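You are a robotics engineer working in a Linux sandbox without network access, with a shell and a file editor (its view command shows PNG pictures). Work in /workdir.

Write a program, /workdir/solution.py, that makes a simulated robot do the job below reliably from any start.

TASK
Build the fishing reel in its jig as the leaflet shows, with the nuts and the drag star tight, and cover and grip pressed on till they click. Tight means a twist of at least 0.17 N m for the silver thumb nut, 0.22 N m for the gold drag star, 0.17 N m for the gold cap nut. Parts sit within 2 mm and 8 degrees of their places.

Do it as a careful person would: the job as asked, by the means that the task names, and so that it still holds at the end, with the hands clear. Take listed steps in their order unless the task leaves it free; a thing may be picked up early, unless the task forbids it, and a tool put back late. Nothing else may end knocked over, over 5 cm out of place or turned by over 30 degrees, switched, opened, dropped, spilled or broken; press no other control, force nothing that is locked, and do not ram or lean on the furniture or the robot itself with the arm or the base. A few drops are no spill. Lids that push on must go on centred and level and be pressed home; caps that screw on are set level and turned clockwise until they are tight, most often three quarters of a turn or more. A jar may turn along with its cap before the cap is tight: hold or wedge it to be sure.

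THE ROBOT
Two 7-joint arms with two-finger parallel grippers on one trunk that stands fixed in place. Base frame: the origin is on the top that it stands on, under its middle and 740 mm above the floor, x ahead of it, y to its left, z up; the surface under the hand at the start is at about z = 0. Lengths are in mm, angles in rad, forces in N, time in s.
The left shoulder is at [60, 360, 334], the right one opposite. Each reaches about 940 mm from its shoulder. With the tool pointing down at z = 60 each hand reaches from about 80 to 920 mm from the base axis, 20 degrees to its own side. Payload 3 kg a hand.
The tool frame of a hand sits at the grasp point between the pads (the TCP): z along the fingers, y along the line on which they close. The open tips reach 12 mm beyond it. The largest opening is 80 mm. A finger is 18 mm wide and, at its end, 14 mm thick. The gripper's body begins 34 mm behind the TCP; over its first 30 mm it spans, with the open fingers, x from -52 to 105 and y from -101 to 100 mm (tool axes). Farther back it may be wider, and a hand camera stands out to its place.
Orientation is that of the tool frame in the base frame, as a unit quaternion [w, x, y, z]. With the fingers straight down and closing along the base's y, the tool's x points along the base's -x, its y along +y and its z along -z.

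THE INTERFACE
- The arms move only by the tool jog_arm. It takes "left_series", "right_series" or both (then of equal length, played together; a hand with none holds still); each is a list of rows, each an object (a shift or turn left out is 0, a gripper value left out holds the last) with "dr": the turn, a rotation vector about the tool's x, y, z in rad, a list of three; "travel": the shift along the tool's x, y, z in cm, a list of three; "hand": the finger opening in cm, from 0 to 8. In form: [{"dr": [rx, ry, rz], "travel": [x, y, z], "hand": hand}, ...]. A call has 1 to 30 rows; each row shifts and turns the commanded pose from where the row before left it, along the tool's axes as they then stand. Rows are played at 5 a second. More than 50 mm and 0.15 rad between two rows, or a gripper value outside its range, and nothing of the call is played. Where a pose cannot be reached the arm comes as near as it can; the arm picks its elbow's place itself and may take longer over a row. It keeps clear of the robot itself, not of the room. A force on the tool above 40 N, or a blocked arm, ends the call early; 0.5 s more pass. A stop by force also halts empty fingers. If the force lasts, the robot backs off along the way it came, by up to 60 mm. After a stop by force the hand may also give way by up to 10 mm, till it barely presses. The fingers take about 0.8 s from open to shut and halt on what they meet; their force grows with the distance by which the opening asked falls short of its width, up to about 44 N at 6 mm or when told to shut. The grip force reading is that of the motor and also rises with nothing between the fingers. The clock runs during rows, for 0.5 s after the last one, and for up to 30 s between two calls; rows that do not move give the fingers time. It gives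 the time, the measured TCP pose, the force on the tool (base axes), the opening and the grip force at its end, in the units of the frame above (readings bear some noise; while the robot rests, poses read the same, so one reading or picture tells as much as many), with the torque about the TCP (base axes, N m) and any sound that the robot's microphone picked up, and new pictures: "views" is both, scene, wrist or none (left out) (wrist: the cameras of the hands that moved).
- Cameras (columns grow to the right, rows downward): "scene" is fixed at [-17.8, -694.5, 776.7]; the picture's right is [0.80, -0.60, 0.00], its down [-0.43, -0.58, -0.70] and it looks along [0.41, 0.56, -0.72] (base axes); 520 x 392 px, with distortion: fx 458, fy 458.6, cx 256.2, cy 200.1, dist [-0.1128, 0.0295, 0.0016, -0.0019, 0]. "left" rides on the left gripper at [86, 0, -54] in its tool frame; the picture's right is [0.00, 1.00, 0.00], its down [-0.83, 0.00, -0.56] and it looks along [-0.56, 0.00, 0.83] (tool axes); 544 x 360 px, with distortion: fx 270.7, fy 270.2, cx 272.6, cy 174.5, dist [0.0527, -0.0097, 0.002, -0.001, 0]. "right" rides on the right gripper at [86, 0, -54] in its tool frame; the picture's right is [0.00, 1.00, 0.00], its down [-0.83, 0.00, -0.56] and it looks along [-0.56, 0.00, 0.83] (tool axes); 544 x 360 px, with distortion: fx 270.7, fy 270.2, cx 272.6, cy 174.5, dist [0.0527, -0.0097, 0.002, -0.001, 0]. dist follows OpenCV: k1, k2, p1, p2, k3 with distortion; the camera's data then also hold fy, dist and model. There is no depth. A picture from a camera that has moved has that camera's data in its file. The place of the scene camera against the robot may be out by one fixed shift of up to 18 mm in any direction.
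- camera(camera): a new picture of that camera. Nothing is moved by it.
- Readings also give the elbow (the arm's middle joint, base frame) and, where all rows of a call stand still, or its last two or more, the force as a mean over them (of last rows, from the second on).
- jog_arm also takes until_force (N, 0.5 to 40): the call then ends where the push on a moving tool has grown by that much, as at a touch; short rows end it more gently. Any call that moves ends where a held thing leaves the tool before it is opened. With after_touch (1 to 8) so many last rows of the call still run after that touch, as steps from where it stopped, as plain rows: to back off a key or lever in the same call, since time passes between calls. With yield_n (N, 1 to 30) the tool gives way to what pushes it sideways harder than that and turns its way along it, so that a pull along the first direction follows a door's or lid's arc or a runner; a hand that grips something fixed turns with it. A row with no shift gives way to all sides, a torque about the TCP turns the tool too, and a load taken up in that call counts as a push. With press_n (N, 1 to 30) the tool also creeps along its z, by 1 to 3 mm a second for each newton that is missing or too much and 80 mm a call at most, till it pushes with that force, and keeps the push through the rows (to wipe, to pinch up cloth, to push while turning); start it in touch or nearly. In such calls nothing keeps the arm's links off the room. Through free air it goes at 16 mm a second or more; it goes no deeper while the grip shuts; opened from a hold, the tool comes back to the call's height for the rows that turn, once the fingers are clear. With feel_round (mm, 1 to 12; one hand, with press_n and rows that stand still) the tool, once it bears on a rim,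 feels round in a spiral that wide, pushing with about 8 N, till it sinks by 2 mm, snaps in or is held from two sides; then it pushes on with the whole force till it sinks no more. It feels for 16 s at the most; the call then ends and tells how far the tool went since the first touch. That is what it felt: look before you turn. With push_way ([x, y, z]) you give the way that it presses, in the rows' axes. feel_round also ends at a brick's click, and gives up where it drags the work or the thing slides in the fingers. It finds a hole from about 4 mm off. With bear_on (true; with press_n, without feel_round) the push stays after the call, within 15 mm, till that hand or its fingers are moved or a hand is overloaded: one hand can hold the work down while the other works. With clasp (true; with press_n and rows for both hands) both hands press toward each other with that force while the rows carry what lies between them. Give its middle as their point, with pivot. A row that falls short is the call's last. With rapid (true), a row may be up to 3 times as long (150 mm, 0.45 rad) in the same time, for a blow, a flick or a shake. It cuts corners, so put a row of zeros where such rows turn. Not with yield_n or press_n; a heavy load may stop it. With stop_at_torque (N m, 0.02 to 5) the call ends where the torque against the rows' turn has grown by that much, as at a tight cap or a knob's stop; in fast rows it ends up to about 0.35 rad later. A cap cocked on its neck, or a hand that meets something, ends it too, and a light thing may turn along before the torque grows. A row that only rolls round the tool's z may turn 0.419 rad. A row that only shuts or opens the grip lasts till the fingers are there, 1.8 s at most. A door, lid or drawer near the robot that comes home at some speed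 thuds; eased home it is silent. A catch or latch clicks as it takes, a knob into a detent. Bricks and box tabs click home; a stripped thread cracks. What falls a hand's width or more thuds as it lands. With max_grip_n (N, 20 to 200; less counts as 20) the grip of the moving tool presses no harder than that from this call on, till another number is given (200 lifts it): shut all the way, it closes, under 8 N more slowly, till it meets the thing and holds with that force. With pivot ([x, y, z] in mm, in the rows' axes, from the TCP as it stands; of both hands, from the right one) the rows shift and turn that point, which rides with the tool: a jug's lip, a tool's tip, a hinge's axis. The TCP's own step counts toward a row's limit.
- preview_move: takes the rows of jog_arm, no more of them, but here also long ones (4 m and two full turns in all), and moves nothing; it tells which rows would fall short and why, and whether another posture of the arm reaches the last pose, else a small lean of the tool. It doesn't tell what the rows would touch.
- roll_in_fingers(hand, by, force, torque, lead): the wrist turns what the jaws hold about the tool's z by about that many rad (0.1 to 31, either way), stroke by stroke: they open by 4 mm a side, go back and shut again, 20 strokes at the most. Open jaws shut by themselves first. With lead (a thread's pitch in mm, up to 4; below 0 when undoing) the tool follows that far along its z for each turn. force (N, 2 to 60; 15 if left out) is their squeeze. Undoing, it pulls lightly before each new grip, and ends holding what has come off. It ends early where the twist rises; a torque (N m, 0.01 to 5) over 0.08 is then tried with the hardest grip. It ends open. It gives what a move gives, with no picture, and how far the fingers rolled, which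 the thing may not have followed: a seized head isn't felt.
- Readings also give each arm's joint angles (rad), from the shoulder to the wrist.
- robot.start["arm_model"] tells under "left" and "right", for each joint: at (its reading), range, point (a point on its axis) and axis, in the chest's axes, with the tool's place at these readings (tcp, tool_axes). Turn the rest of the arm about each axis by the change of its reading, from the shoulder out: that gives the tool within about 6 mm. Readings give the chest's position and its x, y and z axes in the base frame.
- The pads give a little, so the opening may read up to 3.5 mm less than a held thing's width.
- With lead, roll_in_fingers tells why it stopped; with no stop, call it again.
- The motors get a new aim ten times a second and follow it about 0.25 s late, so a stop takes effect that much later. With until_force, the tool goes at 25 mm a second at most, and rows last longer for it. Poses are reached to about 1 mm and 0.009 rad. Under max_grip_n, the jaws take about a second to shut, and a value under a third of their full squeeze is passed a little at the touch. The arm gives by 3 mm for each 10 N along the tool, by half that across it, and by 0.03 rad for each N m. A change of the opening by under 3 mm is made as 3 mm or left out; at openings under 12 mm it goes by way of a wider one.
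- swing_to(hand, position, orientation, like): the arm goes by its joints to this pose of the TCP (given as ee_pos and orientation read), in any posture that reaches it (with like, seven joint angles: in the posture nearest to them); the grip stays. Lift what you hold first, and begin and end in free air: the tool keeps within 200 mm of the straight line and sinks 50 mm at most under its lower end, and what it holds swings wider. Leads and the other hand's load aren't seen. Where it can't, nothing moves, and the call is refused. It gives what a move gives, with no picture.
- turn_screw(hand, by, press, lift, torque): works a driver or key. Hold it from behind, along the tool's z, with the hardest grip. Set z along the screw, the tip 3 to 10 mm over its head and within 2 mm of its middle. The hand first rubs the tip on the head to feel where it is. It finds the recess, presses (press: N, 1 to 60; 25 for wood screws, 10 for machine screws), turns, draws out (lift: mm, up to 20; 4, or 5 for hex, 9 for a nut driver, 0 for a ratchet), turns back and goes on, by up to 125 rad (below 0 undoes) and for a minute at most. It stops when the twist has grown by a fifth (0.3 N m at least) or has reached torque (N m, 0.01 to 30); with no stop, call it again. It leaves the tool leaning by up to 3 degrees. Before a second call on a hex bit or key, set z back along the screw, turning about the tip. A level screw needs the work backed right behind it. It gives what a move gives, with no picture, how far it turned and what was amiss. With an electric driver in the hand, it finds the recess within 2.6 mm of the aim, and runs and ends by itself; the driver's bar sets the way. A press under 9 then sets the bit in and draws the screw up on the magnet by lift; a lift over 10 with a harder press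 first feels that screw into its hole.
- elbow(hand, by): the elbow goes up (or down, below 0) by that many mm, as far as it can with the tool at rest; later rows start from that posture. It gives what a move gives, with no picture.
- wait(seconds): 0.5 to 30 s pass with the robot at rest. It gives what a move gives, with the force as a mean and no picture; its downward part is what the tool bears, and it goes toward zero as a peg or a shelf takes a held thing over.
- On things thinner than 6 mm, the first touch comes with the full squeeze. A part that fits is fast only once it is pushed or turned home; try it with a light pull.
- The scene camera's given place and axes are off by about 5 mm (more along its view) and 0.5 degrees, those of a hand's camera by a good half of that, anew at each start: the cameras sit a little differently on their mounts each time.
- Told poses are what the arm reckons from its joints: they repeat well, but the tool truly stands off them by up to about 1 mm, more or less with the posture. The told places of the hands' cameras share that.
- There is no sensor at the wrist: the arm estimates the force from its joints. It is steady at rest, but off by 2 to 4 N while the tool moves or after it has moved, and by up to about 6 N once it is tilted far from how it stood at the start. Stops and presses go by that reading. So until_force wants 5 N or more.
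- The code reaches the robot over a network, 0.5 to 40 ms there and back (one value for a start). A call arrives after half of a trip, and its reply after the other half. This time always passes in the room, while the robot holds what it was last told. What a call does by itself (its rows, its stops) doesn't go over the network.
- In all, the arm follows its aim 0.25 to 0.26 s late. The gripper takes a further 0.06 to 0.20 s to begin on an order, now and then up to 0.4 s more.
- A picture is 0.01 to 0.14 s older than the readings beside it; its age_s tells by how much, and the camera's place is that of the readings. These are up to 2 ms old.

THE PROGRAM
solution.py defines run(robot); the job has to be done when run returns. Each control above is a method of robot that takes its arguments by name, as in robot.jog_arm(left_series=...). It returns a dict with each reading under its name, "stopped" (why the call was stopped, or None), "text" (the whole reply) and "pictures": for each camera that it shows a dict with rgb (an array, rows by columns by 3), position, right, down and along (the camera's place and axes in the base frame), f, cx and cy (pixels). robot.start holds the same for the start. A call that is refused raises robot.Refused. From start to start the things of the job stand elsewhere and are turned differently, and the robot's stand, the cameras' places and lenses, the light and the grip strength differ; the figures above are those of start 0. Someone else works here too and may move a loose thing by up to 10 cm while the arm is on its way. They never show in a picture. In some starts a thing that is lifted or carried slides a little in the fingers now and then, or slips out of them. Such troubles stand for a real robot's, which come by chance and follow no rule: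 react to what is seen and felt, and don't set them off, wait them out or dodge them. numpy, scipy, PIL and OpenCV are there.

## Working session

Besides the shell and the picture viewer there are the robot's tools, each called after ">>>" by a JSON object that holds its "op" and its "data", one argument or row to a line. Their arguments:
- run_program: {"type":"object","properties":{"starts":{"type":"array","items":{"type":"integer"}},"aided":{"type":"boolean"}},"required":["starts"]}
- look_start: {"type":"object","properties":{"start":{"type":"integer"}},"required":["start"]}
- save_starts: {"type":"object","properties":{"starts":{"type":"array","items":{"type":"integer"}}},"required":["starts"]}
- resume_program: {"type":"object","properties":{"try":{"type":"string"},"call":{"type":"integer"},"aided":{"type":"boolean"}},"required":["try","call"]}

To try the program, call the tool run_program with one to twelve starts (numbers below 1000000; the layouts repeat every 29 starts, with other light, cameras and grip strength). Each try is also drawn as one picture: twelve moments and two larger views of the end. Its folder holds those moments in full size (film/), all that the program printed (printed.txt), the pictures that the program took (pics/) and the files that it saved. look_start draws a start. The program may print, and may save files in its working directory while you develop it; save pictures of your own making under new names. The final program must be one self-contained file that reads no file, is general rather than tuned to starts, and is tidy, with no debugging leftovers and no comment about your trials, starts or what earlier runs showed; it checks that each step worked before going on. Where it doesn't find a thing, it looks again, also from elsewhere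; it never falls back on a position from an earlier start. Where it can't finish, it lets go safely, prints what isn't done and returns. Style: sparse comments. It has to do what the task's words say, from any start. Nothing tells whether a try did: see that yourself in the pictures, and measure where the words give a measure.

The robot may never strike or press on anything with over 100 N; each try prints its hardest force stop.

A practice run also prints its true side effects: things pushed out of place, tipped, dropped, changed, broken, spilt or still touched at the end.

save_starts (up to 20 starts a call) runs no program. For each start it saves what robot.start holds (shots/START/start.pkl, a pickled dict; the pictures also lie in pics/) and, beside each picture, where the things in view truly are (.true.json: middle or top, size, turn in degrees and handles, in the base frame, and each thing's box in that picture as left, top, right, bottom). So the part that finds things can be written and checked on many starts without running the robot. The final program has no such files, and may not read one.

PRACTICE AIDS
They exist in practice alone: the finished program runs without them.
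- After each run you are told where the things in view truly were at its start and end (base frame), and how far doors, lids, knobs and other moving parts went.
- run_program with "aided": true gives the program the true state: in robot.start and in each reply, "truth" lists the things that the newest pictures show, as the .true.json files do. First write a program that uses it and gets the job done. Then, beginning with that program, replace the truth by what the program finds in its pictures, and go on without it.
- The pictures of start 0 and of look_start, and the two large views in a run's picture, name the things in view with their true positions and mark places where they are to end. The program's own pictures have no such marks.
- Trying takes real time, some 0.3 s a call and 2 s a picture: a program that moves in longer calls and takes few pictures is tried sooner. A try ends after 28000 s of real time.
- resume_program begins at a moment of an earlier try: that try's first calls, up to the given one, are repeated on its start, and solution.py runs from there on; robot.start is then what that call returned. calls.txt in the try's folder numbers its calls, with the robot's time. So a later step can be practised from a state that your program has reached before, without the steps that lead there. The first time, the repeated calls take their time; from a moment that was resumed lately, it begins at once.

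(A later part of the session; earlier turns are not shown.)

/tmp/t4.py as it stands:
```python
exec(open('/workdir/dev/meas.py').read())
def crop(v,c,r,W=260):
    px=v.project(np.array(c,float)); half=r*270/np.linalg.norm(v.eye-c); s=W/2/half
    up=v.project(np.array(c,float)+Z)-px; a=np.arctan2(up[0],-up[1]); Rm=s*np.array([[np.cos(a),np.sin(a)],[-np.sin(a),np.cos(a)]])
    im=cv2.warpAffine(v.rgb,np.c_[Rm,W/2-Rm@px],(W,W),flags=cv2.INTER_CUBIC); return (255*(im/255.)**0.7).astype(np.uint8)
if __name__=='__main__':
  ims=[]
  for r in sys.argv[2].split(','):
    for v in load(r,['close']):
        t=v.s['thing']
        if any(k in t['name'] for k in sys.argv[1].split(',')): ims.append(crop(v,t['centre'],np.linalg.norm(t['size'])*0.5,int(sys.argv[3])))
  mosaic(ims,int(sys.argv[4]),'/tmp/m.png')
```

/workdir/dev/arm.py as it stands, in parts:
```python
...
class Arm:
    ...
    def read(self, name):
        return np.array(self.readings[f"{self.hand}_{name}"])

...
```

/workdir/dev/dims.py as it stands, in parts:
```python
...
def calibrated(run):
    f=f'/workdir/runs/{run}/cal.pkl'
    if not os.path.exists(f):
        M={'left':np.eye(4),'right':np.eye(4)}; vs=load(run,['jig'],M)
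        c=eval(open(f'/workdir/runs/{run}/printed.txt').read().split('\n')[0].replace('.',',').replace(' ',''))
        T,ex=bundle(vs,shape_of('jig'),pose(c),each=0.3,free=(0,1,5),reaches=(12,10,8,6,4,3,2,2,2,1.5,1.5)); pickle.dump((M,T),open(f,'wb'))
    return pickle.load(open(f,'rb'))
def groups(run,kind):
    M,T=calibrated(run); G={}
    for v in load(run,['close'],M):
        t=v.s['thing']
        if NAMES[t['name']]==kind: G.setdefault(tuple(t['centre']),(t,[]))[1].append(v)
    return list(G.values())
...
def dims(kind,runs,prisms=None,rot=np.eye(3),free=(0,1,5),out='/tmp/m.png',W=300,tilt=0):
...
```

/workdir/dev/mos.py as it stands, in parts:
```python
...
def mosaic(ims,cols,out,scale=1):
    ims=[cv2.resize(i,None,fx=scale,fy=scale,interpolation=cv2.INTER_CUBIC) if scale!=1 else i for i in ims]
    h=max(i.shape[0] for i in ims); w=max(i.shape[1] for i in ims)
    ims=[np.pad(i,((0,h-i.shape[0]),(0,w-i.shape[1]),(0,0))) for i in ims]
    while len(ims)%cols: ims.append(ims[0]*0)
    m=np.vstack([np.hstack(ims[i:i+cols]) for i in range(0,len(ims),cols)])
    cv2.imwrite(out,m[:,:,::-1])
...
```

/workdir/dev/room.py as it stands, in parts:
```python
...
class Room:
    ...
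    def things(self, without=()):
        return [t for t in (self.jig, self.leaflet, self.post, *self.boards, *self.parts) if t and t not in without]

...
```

>>> {"op": "run_program", "data": {
  "starts": [0,4,5,8,9,11,12,16,17,18],
  "aided": true
}}

```text
start 0: the program ran to its end; ended at 301 s after 212 calls; force stops 0; side effects: none; picture: runs/011_start0/film.png
truly, at the start (base frame, mm): green braid spool middle [347.0, 353.0, 56.0], turned 180.0 degrees; reel foot middle [232.0, 447.0, 13.0], turned 167.0 degrees; frame pillar middle [267.0, 255.0, 42.0], turned -95.0 degrees; frame pillar middle [262.0, 200.0, 42.0], turned -95.0 degrees; reel head plate middle [380.0, 201.0, 48.0], turned 68.0 degrees; steel pinion middle [321.0, -322.0, 16.0], turned 83.0 degrees; black drag washer middle [350.0, -140.0, 19.0], turned -90.0 degrees; steel drag washer middle [350.0, -210.0, 20.0], turned -90.0 degrees; black drag washer middle [350.0, -280.0, 19.0], turned -90.0 degrees; flanged drag sleeve middle [502.0, -337.0, 9.0], turned 18.0 degrees; crank arm middle [421.0, -356.0, 31.0], turned -129.0 degrees; silver thumb nut middle [221.0, 289.0, 9.0], turned 52.0 degrees; silver thumb nut middle [456.0, 398.0, 17.0], turned 108.0 degrees; black gear cover middle [412.0, -252.0, 23.0], turned -164.0 degrees; gold drag star middle [288.0, -422.0, 16.0], turned -4.0 degrees; gold cap nut middle [233.0, -307.0, 12.0], turned -104.0 degrees
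truly, at the end (base frame, mm): green braid spool middle [347.0, 353.0, 56.0], turned 180.0 degrees; reel foot middle [232.0, 447.0, 13.0], turned 167.0 degrees; reel head plate middle [380.0, 201.0, 48.0], turned 68.0 degrees; steel pinion middle [321.0, -322.0, 16.0], turned 83.0 degrees; black drag washer middle [350.0, -140.0, 19.0], turned -90.0 degrees; steel drag washer middle [350.0, -210.0, 20.0], turned -90.0 degrees; black drag washer middle [350.0, -280.0, 19.0], turned -90.0 degrees; flanged drag sleeve middle [502.0, -337.0, 9.0], turned 18.0 degrees; crank arm middle [421.0, -356.0, 31.0], turned -129.0 degrees; silver thumb nut middle [221.0, 289.0, 9.0], turned 52.0 degrees; silver thumb nut middle [456.0, 398.0, 17.0], turned 108.0 degrees; black gear cover middle [412.0, -252.0, 23.0], turned -164.0 degrees; gold drag star middle [288.0, -422.0, 16.0], turned -4.0 degrees; gold cap nut middle [233.0, -307.0, 12.0], turned -104.0 degrees; black crank grip middle [345.0, -90.0, 16.0], turned 110.0 degrees; parts board middle [339.0, 253.0, 17.0], turned -95.0 degrees
[288.   2.   0.]
survey 22 81.84697413444519 60.5
18
done 339.8807897567749 300.5 71

start 4: the program ran to its end; ended at 293 s after 194 calls; force stops 0; side effects: none; picture: runs/011_start4/film.png
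truly, at the start (base frame, mm): brass spool bush middle [274.0, 95.0, 9.0], turned -25.0 degrees; green braid spool middle [244.0, 456.0, 47.0], turned -1.0 degrees; reel foot middle [386.0, 508.0, 13.0], turned -47.0 degrees; frame pillar middle [283.0, 260.0, 42.0], turned -90.0 degrees; frame pillar middle [283.0, 205.0, 42.0], turned -90.0 degrees; reel head plate middle [155.0, 230.0, 38.0], turned 94.0 degrees; brass main gear middle [435.0, 28.0, 5.0], turned -8.0 degrees; black drag washer middle [350.0, -140.0, 19.0], turned -90.0 degrees; steel drag washer middle [350.0, -211.0, 20.0], turned -90.0 degrees; black drag washer middle [350.0, -280.0, 19.0], turned -90.0 degrees; flanged drag sleeve middle [304.0, -349.0, 19.0], turned -113.0 degrees; crank arm middle [307.0, -189.0, 25.0], turned 96.0 degrees; silver thumb nut middle [232.0, 368.0, 7.0], turned 159.0 degrees; silver thumb nut middle [323.0, 196.0, 17.0], turned -14.0 degrees; black gear cover middle [169.0, -262.0, 13.0], turned 22.0 degrees; gold drag star middle [111.0, -92.0, 6.0], turned 3.0 degrees
truly, at the end (base frame, mm): brass spool bush middle [274.0, 95.0, 9.0], turned -25.0 degrees; green braid spool middle [244.0, 456.0, 47.0], turned -1.0 degrees; reel foot middle [386.0, 508.0, 13.0], turned -47.0 degrees; frame pillar middle [283.0, 260.0, 42.0], turned -90.0 degrees; frame pillar middle [283.0, 205.0, 42.0], turned -90.0 degrees; reel head plate middle [155.0, 230.0, 38.0], turned 94.0 degrees; brass main gear middle [435.0, 28.0, 5.0], turned -8.0 degrees; black drag washer middle [350.0, -140.0, 19.0], turned -90.0 degrees; steel drag washer middle [350.0, -211.0, 20.0], turned -90.0 degrees; black drag washer middle [350.0, -280.0, 19.0], turned -90.0 degrees; flanged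 drag sleeve middle [304.0, -349.0, 19.0], turned -113.0 degrees; crank arm middle [307.0, -189.0, 25.0], turned 96.0 degrees; silver thumb nut middle [232.0, 368.0, 7.0], turned 159.0 degrees; silver thumb nut middle [323.0, 196.0, 17.0], turned -14.0 degrees; black gear cover middle [169.0, -262.0, 13.0], turned 22.0 degrees; gold drag star middle [40.0, -117.0, 6.0], turned 4.0 degrees
[286.  -4.   0.]
survey 22 92.47133994102478 63.0
17
few cover [169.0, -262.0, 13.0]
done 345.16681838035583 293.3 67

start 5: the program ran to its end; ended at 278 s after 190 calls; force stops 0; side effects: none; picture: runs/011_start5/film.png
truly, at the start (base frame, mm): brass spool bush middle [195.0, 231.0, 8.0], turned 30.0 degrees; green braid spool middle [506.0, 364.0, 46.0], turned 97.0 degrees; frame pillar middle [283.0, 260.0, 42.0], turned -90.0 degrees; frame pillar middle [283.0, 205.0, 42.0], turned -90.0 degrees; reel head plate middle [420.0, 185.0, 48.0], turned -91.0 degrees; steel pinion middle [433.0, -277.0, 16.0], turned 94.0 degrees; brass main gear middle [493.0, -311.0, 5.0], turned -104.0 degrees; black drag washer middle [350.0, -140.0, 19.0], turned -90.0 degrees; steel drag washer middle [350.0, -210.0, 20.0], turned -90.0 degrees; black drag washer middle [350.0, -280.0, 19.0], turned -90.0 degrees; flanged drag sleeve middle [402.0, -433.0, 15.0], turned 142.0 degrees; crank arm middle [281.0, -413.0, 25.0], turned -48.0 degrees; silver thumb nut middle [237.0, 153.0, 11.0], turned -116.0 degrees; silver thumb nut middle [388.0, 333.0, 17.0], turned -18.0 degrees; black gear cover middle [422.0, 36.0, 13.0], turned 74.0 degrees; gold drag star middle [280.0, -212.0, 16.0], turned 58.0 degrees
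truly, at the end (base frame, mm): brass spool bush middle [195.0, 231.0, 8.0], turned 30.0 degrees; green braid spool middle [506.0, 364.0, 46.0], turned 97.0 degrees; reel foot middle [133.0, 474.0, 13.0], turned 117.0 degrees; frame pillar middle [283.0, 260.0, 42.0], turned -90.0 degrees; frame pillar middle [283.0, 205.0, 42.0], turned -90.0 degrees; reel head plate middle [420.0, 185.0, 48.0], turned -91.0 degrees; steel pinion middle [433.0, -277.0, 16.0], turned 94.0 degrees; brass main gear middle [493.0, -311.0, 5.0], turned -104.0 degrees; black drag washer middle [350.0, -140.0, 19.0], turned -90.0 degrees; steel drag washer middle [350.0, -210.0, 20.0], turned -90.0 degrees; black drag washer middle [350.0, -280.0, 19.0], turned -90.0 degrees; flanged drag sleeve middle [402.0, -433.0, 15.0], turned 142.0 degrees; crank arm middle [281.0, -413.0, 25.0], turned -48.0 degrees; silver thumb nut middle [237.0, 153.0, 11.0], turned -116.0 degrees; silver thumb nut middle [388.0, 333.0, 17.0], turned -18.0 degrees; black gear cover middle [422.0, 36.0, 13.0], turned 74.0 degrees
[284.   0.   0.]
survey 22 81.72136092185974 60.8
17
done 323.7287001609802 277.6 68

start 8: the program ran to its end; ended at 295 s after 211 calls; force stops 0; side effects: none; picture: runs/011_start8/film.png
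truly, at the start (base frame, mm): brass spool bush middle [230.0, 252.0, 11.0], turned -87.0 degrees; green braid spool middle [362.0, 500.0, 47.0], turned 66.0 degrees; reel foot middle [278.0, 209.0, 23.0], turned 0.0 degrees; frame pillar middle [283.0, 310.0, 42.0], turned -90.0 degrees; frame pillar middle [283.0, 255.0, 42.0], turned -90.0 degrees; reel head plate middle [586.0, 446.0, 38.0], turned -174.0 degrees; steel pinion middle [330.0, -342.0, 16.0], turned -56.0 degrees; brass main gear middle [75.0, -37.0, 5.0], turned -83.0 degrees; black drag washer middle [358.0, -98.0, 19.0], turned -89.0 degrees; steel drag washer middle [359.0, -168.0, 20.0], turned -89.0 degrees; black drag washer middle [359.0, -238.0, 19.0], turned -89.0 degrees; flanged drag sleeve middle [214.0, -389.0, 9.0], turned -13.0 degrees; crank arm middle [499.0, -280.0, 15.0], turned -18.0 degrees; silver thumb nut middle [223.0, 400.0, 7.0], turned 65.0 degrees; silver thumb nut middle [294.0, 378.0, 17.0], turned 95.0 degrees; black gear cover middle [131.0, 64.0, 13.0], turned -5.0 degrees
truly, at the end (base frame, mm): brass spool bush middle [230.0, 252.0, 11.0], turned -87.0 degrees; green braid spool middle [362.0, 500.0, 47.0], turned 66.0 degrees; reel foot middle [278.0, 209.0, 23.0], turned 0.0 degrees; frame pillar middle [283.0, 310.0, 42.0], turned -90.0 degrees; reel head plate middle [586.0, 446.0, 38.0], turned -174.0 degrees; steel pinion middle [402.0, -348.0, 16.0], turned -58.0 degrees; brass main gear middle [75.0, -37.0, 5.0], turned -83.0 degrees; black drag washer middle [359.0, -238.0, 19.0], turned -89.0 degrees; crank arm middle [499.0, -280.0, 15.0], turned -18.0 degrees; silver thumb nut middle [223.0, 400.0, 7.0], turned 65.0 degrees; silver thumb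 nut middle [294.0, 378.0, 17.0], turned 95.0 degrees; black gear cover middle [131.0, 64.0, 13.0], turned -5.0 degrees; gold drag star middle [188.0, -221.0, 6.0], turned -93.0 degrees; black crank grip middle [107.0, -225.0, 16.0], turned 59.0 degrees; parts board middle [355.0, 315.0, 17.0], turned -90.0 degrees; reel tail plate middle [285.0, 50.0, 62.0], turned -90.0 degrees
[284.  50.   0.]
survey 24 88.11373019218445 62.9
18
done 347.57507061958313 295.2 73

start 9: the program ran to its end; ended at 304 s after 200 calls; force stops 0; side effects: none; picture: runs/011_start9/film.png
truly, at the start (base frame, mm): brass spool bush middle [340.0, 385.0, 18.0], turned -21.0 degrees; green braid spool middle [207.0, 366.0, 46.0], turned 134.0 degrees; frame pillar middle [283.0, 310.0, 42.0], turned -90.0 degrees; frame pillar middle [283.0, 255.0, 42.0], turned -90.0 degrees; reel head plate middle [393.0, 177.0, 48.0], turned 104.0 degrees; steel pinion middle [158.0, -28.0, 6.0], turned -97.0 degrees; brass main gear middle [145.0, 78.0, 5.0], turned 13.0 degrees; black drag washer middle [345.0, -82.0, 19.0], turned -88.0 degrees; steel drag washer middle [347.0, -152.0, 20.0], turned -88.0 degrees; black drag washer middle [349.0, -222.0, 19.0], turned -88.0 degrees; flanged drag sleeve middle [202.0, -71.0, 9.0], turned -109.0 degrees; crank arm middle [443.0, -395.0, 9.0], turned 134.0 degrees; silver thumb nut middle [411.0, 76.0, 7.0], turned 148.0 degrees; silver thumb nut middle [396.0, 284.0, 17.0], turned -157.0 degrees; black gear cover middle [278.0, -193.0, 23.0], turned 96.0 degrees; gold drag star middle [428.0, -232.0, 16.0], turned -41.0 degrees
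truly, at the end (base frame, mm): brass spool bush middle [340.0, 385.0, 18.0], turned -21.0 degrees; reel foot middle [191.0, 566.0, 13.0], turned 15.0 degrees; frame pillar middle [283.0, 310.0, 42.0], turned -90.0 degrees; frame pillar middle [283.0, 255.0, 42.0], turned -90.0 degrees; reel head plate middle [393.0, 177.0, 48.0], turned 104.0 degrees; steel pinion middle [158.0, -28.0, 6.0], turned -97.0 degrees; brass main gear middle [145.0, 78.0, 5.0], turned 13.0 degrees; black drag washer middle [345.0, -82.0, 19.0], turned -88.0 degrees; steel drag washer middle [347.0, -152.0, 20.0], turned -88.0 degrees; black drag washer middle [349.0, -222.0, 19.0], turned -88.0 degrees; flanged drag sleeve middle [202.0, -71.0, 9.0], turned -109.0 degrees; crank arm middle [443.0, -395.0, 9.0], turned 134.0 degrees; silver thumb nut middle [411.0, 76.0, 7.0], turned 148.0 degrees; silver thumb nut middle [396.0, 284.0, 17.0], turned -157.0 degrees; black gear cover middle [278.0, -193.0, 23.0], turned 96.0 degrees; gold drag star middle [428.0, -232.0, 16.0], turned -41.0 degrees
[282.  50.   0.]
survey 22 91.00916767120361 67.6
17
done 352.6904876232147 303.8 68

start 11: the program ran to its end; ended at 288 s after 187 calls; force stops 0; side effects: none; picture: runs/011_start11/film.png
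truly, at the start (base frame, mm): brass spool bush middle [217.0, 12.0, 8.0], turned 140.0 degrees; green braid spool middle [378.0, 522.0, 56.0], turned 87.0 degrees; reel foot middle [53.0, 119.0, 13.0], turned 146.0 degrees; frame pillar middle [283.0, 360.0, 42.0], turned -90.0 degrees; frame pillar middle [283.0, 305.0, 42.0], turned -90.0 degrees; reel head plate middle [500.0, 493.0, 43.0], turned -174.0 degrees; steel pinion middle [287.0, -239.0, 16.0], turned 39.0 degrees; black drag washer middle [350.0, -40.0, 19.0], turned -90.0 degrees; steel drag washer middle [350.0, -110.0, 20.0], turned -90.0 degrees; black drag washer middle [350.0, -180.0, 19.0], turned -90.0 degrees; flanged drag sleeve middle [207.0, -159.0, 9.0], turned 19.0 degrees; crank arm middle [410.0, -116.0, 25.0], turned 136.0 degrees; silver thumb nut middle [466.0, 95.0, 7.0], turned -10.0 degrees; silver thumb nut middle [194.0, 380.0, 7.0], turned -112.0 degrees; black gear cover middle [425.0, -7.0, 23.0], turned -96.0 degrees; gold drag star middle [509.0, -199.0, 6.0], turned 136.0 degrees
truly, at the end (base frame, mm): brass spool bush middle [217.0, 12.0, 8.0], turned 140.0 degrees; green braid spool middle [378.0, 522.0, 56.0], turned 87.0 degrees; reel foot middle [53.0, 119.0, 13.0], turned 146.0 degrees; frame pillar middle [283.0, 360.0, 42.0], turned -90.0 degrees; frame pillar middle [283.0, 305.0, 42.0], turned -90.0 degrees; reel head plate middle [500.0, 493.0, 43.0], turned -174.0 degrees; steel pinion middle [287.0, -239.0, 16.0], turned 39.0 degrees; black drag washer middle [350.0, -40.0, 19.0], turned -90.0 degrees; steel drag washer middle [350.0, -110.0, 20.0], turned -90.0 degrees; black drag washer middle [350.0, -180.0, 19.0], turned -90.0 degrees; crank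 arm middle [410.0, -116.0, 25.0], turned 136.0 degrees; silver thumb nut middle [466.0, 95.0, 7.0], turned -10.0 degrees; silver thumb nut middle [194.0, 380.0, 7.0], turned -112.0 degrees; black gear cover middle [425.0, -7.0, 23.0], turned -96.0 degrees; gold drag star middle [509.0, -199.0, 6.0], turned 136.0 degrees; gold cap nut middle [120.0, 32.0, 7.0], turned 158.0 degrees
[282. 102.   0.]
survey 25 98.34029221534729 75.1
16
done 329.5252740383148 288.1 68

start 12: the program ran to its end; ended at 278 s after 195 calls; force stops 0; side effects: none; picture: runs/011_start12/film.png
truly, at the start (base frame, mm): brass spool bush middle [263.0, 451.0, 18.0], turned 128.0 degrees; green braid spool middle [292.0, 555.0, 47.0], turned 72.0 degrees; reel foot middle [165.0, 238.0, 13.0], turned 91.0 degrees; frame pillar middle [283.0, 360.0, 42.0], turned -90.0 degrees; frame pillar middle [283.0, 305.0, 42.0], turned -90.0 degrees; reel head plate middle [400.0, 267.0, 48.0], turned -90.0 degrees; steel pinion middle [142.0, -249.0, 6.0], turned 165.0 degrees; brass main gear middle [552.0, -254.0, 5.0], turned 145.0 degrees; black drag washer middle [361.0, -73.0, 19.0], turned -91.0 degrees; steel drag washer middle [359.0, -143.0, 20.0], turned -91.0 degrees; black drag washer middle [358.0, -213.0, 19.0], turned -91.0 degrees; flanged drag sleeve middle [218.0, -243.0, 9.0], turned -114.0 degrees; crank arm middle [372.0, -174.0, 25.0], turned 68.0 degrees; silver thumb nut middle [228.0, 247.0, 7.0], turned 37.0 degrees; silver thumb nut middle [436.0, 74.0, 7.0], turned -177.0 degrees; black gear cover middle [377.0, 2.0, 13.0], turned -90.0 degrees
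truly, at the end (base frame, mm): brass spool bush middle [263.0, 451.0, 18.0], turned 128.0 degrees; green braid spool middle [292.0, 555.0, 47.0], turned 72.0 degrees; reel head plate middle [400.0, 267.0, 48.0], turned -90.0 degrees; steel pinion middle [142.0, -249.0, 6.0], turned 165.0 degrees; brass main gear middle [552.0, -254.0, 5.0], turned 145.0 degrees; black drag washer middle [361.0, -73.0, 19.0], turned -91.0 degrees; steel drag washer middle [359.0, -143.0, 20.0], turned -91.0 degrees; black drag washer middle [358.0, -213.0, 19.0], turned -91.0 degrees; flanged drag sleeve middle [218.0, -243.0, 9.0], turned -114.0 degrees; crank arm middle [372.0, -174.0, 25.0], turned 68.0 degrees; silver thumb nut middle [436.0, 74.0, 7.0], turned -177.0 degrees; black gear cover middle [377.0, 2.0, 13.0], turned -90.0 degrees; gold drag star middle [141.0, -50.0, 6.0], turned -88.0 degrees; gold cap nut middle [364.0, -336.0, 17.0], turned 170.0 degrees; black crank grip middle [533.0, -291.0, 16.0], turned 133.0 degrees; parts board middle [355.0, 365.0, 17.0], turned -90.0 degrees
[284. 100.   0.]
survey 23 89.73663973808289 68.5
16
done 315.3604209423065 277.6 66

start 16: the program ran to its end; ended at 312 s after 199 calls; force stops 0; side effects: none; picture: runs/011_start16/film.png
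truly, at the start (base frame, mm): brass spool bush middle [402.0, 559.0, 8.0], turned 161.0 degrees; green braid spool middle [248.0, 227.0, 54.0], turned -179.0 degrees; frame pillar middle [283.0, 360.0, 42.0], turned -90.0 degrees; frame pillar middle [283.0, 305.0, 42.0], turned -90.0 degrees; reel head plate middle [400.0, 267.0, 48.0], turned -90.0 degrees; steel pinion middle [338.0, 182.0, 6.0], turned 102.0 degrees; brass main gear middle [433.0, -165.0, 15.0], turned -169.0 degrees; black drag washer middle [350.0, -40.0, 19.0], turned -90.0 degrees; steel drag washer middle [350.0, -110.0, 20.0], turned -90.0 degrees; black drag washer middle [350.0, -180.0, 19.0], turned -90.0 degrees; flanged drag sleeve middle [456.0, -48.0, 19.0], turned 1.0 degrees; crank arm middle [316.0, -44.0, 25.0], turned 45.0 degrees; silver thumb nut middle [184.0, 270.0, 7.0], turned 168.0 degrees; silver thumb nut middle [353.0, 542.0, 7.0], turned -84.0 degrees; black gear cover middle [337.0, -332.0, 21.0], turned -51.0 degrees; gold drag star middle [110.0, 12.0, 6.0], turned 85.0 degrees
truly, at the end (base frame, mm): brass spool bush middle [402.0, 559.0, 8.0], turned 161.0 degrees; green braid spool middle [248.0, 227.0, 54.0], turned -179.0 degrees; reel foot middle [110.0, 549.0, 13.0], turned 59.0 degrees; frame pillar middle [283.0, 360.0, 42.0], turned -90.0 degrees; frame pillar middle [283.0, 305.0, 42.0], turned -90.0 degrees; reel head plate middle [400.0, 267.0, 48.0], turned -90.0 degrees; steel pinion middle [338.0, 182.0, 6.0], turned 102.0 degrees; brass main gear middle [433.0, -165.0, 15.0], turned -169.0 degrees; black drag washer middle [350.0, -40.0, 19.0], turned -90.0 degrees; steel drag washer middle [350.0, -110.0, 20.0], turned -90.0 degrees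; black drag washer middle [350.0, -180.0, 19.0], turned -90.0 degrees; flanged drag sleeve middle [456.0, -48.0, 19.0], turned 1.0 degrees; crank arm middle [316.0, -44.0, 25.0], turned 45.0 degrees; silver thumb nut middle [184.0, 270.0, 7.0], turned 168.0 degrees; silver thumb nut middle [353.0, 542.0, 7.0], turned -84.0 degrees; black gear cover middle [337.0, -332.0, 21.0], turned -51.0 degrees
[286. 100.   0.]
survey 23 92.92293930053711 71.7
17
few foot [110.0, 549.0, 13.0]
done 347.34033274650574 311.5 68

start 17: the program ran to its end; ended at 251 s after 178 calls; force stops 0; side effects: none; picture: runs/011_start17/film.png
truly, at the start (base frame, mm): brass spool bush middle [404.0, -55.0, 8.0], turned 42.0 degrees; green braid spool middle [485.0, 303.0, 47.0], turned -25.0 degrees; reel foot middle [255.0, 153.0, 23.0], turned 37.0 degrees; frame pillar middle [275.0, 250.0, 42.0], turned -87.0 degrees; frame pillar middle [278.0, 195.0, 42.0], turned -87.0 degrees; reel head plate middle [397.0, 164.0, 48.0], turned -87.0 degrees; steel pinion middle [464.0, -321.0, 6.0], turned -176.0 degrees; brass main gear middle [145.0, 50.0, 5.0], turned 46.0 degrees; black drag washer middle [286.0, -150.0, 19.0], turned -84.0 degrees; steel drag washer middle [294.0, -220.0, 20.0], turned -84.0 degrees; black drag washer middle [301.0, -289.0, 19.0], turned -84.0 degrees; flanged drag sleeve middle [236.0, -402.0, 19.0], turned 48.0 degrees; crank arm middle [258.0, -308.0, 25.0], turned 81.0 degrees; silver thumb nut middle [390.0, 338.0, 17.0], turned 40.0 degrees; silver thumb nut middle [181.0, 140.0, 7.0], turned 33.0 degrees; black gear cover middle [416.0, 0.0, 13.0], turned -89.0 degrees
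truly, at the end (base frame, mm): green braid spool middle [485.0, 303.0, 47.0], turned -25.0 degrees; reel foot middle [255.0, 153.0, 23.0], turned 37.0 degrees; reel head plate middle [397.0, 164.0, 48.0], turned -87.0 degrees; brass main gear middle [145.0, 50.0, 5.0], turned 46.0 degrees; silver thumb nut middle [390.0, 338.0, 17.0], turned 40.0 degrees; silver thumb nut middle [181.0, 140.0, 7.0], turned 33.0 degrees; black crank grip middle [559.0, -326.0, 16.0], turned 41.0 degrees; parts board middle [346.0, 259.0, 17.0], turned -87.0 degrees; reel tail plate middle [285.0, 0.0, 62.0], turned -90.0 degrees; leaflet middle [596.0, 24.0, 133.0], turned -88.0 degrees
[284.  -2.   0.]
survey 22 89.82649564743042 64.1
16
done 297.2189316749573 250.9 65

start 18: the program ran to its end; ended at 273 s after 194 calls; force stops 0; side effects: none; picture: runs/011_start18/film.png
truly, at the start (base frame, mm): green braid spool middle [200.0, 437.0, 46.0], turned -174.0 degrees; reel foot middle [144.0, 90.0, 13.0], turned -133.0 degrees; frame pillar middle [283.0, 310.0, 42.0], turned -90.0 degrees; frame pillar middle [283.0, 255.0, 42.0], turned -90.0 degrees; reel head plate middle [418.0, 136.0, 45.0], turned -177.0 degrees; brass main gear middle [155.0, 25.0, 5.0], turned -172.0 degrees; black drag washer middle [350.0, -90.0, 19.0], turned -90.0 degrees; steel drag washer middle [350.0, -160.0, 20.0], turned -90.0 degrees; black drag washer middle [350.0, -230.0, 19.0], turned -90.0 degrees; flanged drag sleeve middle [188.0, -292.0, 9.0], turned -67.0 degrees; crank arm middle [285.0, -386.0, 23.0], turned 51.0 degrees; silver thumb nut middle [482.0, 367.0, 7.0], turned -153.0 degrees; silver thumb nut middle [223.0, 245.0, 7.0], turned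 91.0 degrees; black gear cover middle [434.0, -159.0, 23.0], turned 75.0 degrees; gold drag star middle [486.0, -368.0, 9.0], turned -158.0 degrees; gold cap nut middle [155.0, -151.0, 7.0], turned 179.0 degrees
truly, at the end (base frame, mm): brass spool bush middle [377.0, 15.0, 8.0], turned -49.0 degrees; green braid spool middle [200.0, 437.0, 46.0], turned -174.0 degrees; reel foot middle [144.0, 90.0, 13.0], turned -133.0 degrees; frame pillar middle [283.0, 310.0, 42.0], turned -90.0 degrees; frame pillar middle [283.0, 255.0, 42.0], turned -90.0 degrees; reel head plate middle [418.0, 136.0, 45.0], turned -177.0 degrees; steel pinion middle [211.0, -119.0, 6.0], turned -179.0 degrees; brass main gear middle [155.0, 25.0, 5.0], turned -172.0 degrees; black drag washer middle [350.0, -90.0, 19.0], turned -90.0 degrees; steel drag washer middle [350.0, -160.0, 20.0], turned -90.0 degrees; black drag washer middle [350.0, -230.0, 19.0], turned -90.0 degrees; flanged drag sleeve middle [188.0, -292.0, 9.0], turned -67.0 degrees; crank arm middle [285.0, -386.0, 23.0], turned 51.0 degrees; silver thumb nut middle [482.0, 367.0, 7.0], turned -153.0 degrees; silver thumb nut middle [223.0, 245.0, 7.0], turned 91.0 degrees; black gear cover middle [434.0, -159.0, 23.0], turned 75.0 degrees
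[284.  52.   0.]
survey 24 83.125004529953 62.4
17
done 320.484881401062 273.0 70
```

```bash
du -sh /workdir/runs; df -h /workdir | tail -1
```

```text
884M	/workdir/runs
/dev/vda        252G  2.3G   79G   3% /
```

```bash
cd /workdir
cat > /tmp/t5.py <<'EOF'
exec(open('/workdir/dev/dims.py').read()); exec(open('/tmp/t4.py').read().split("if __name__")[0].split('\n',1)[1])
R=['011_start%d'%k for k in (0,4,5,8,9,11,12,16,17,18)]
for r in R: calibrated(r)
ims=[]
for k,n in (('spool',6),('cap',9),('grip',6),('nut',3)):
    a=[crop(v,t['centre'],np.linalg.norm(t['size'])*.5,270) for r in R for t,vs in groups(r,k) for v in vs if k!='spool' or t['tilt']==0]
    ims+=a[:n]
mosaic(ims,6,'/tmp/m.png')
EOF
python3 /tmp/t5.py
```

```text
res 0.348 T [284.92   0.51   0.  ] [ 0.    0.   -0.03]
left mount [-0.01  1.39  0.61] [ 0.44 -0.17 -0.05]
right mount [-0.46 -0.45  1.68] [ 0.11  0.12 -0.12]
res 0.455 T [284.91  -1.07   0.  ] [ 0.    0.   -0.45]
left mount [ 1.76 -0.48  1.64] [0.42 0.45 0.29]
right mount [ 1.65  1.82 -4.59] [-0.02 -0.14  0.2 ]
res 0.3 T [284.95   0.02   0.  ] [0.   0.   0.07]
left mount [-0.43  2.78 -2.17] [-0.04  0.05 -0.11]
right mount [0.57 0.53 0.02] [0.2 0.2 0.2]
res 0.347 T [285.11  49.89   0.  ] [0.   0.   0.01]
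left mount [-0.57  0.72  4.12] [-0.06  0.04 -0.42]
right mount [-0.09  0.96 -6.33] [-0.16 -0.14  0.25]
res 0.3 T [284.93  50.09   0.  ] [0.   0.   0.08]
left mount [2.04 1.02 4.4 ] [-0.55  0.17  0.18]
right mount [-2.01  0.42  1.46] [ 0.08 -0.01  0.16]
res 0.463 T [284.08 100.11   0.  ] [0.   0.   0.26]
left mount [ 1.34  0.91 -1.33] [-0.15  0.11 -0.13]
right mount [1.4  2.02 5.45] [-0.17 -0.5  -0.32]
res 0.337 T [285.15 100.02   0.  ] [0.   0.   0.08]
left mount [ 1.89  0.58 -7.38] [-0.19 -0.19  0.2 ]
right mount [0.23 2.35 2.92] [-0.05  0.37 -0.06]
res 0.315 T [284.93  99.89   0.  ] [0.   0.   0.03]
left mount [-2.85 -0.11  2.52] [ 0.16  0.09 -0.02]
right mount [ 0.35  0.42 -5.  ] [ 0.07 -0.05  0.35]
res 0.315 T [285.07  -0.02   0.  ] [ 0.    0.   -0.08]
left mount [-0.34 -0.28 -2.91] [-0.1   0.27 -0.07]
right mount [2.25 1.97 0.72] [-0.28 -0.02 -0.06]
res 0.349 T [285.07  50.09   0.  ] [0.   0.   0.19]
left mount [ 0.12  1.64 -0.86] [-0.05 -0.07 -0.13]
right mount [ 0.64  0.73 -1.32] [ 0.04 -0.23 -0.08]
```

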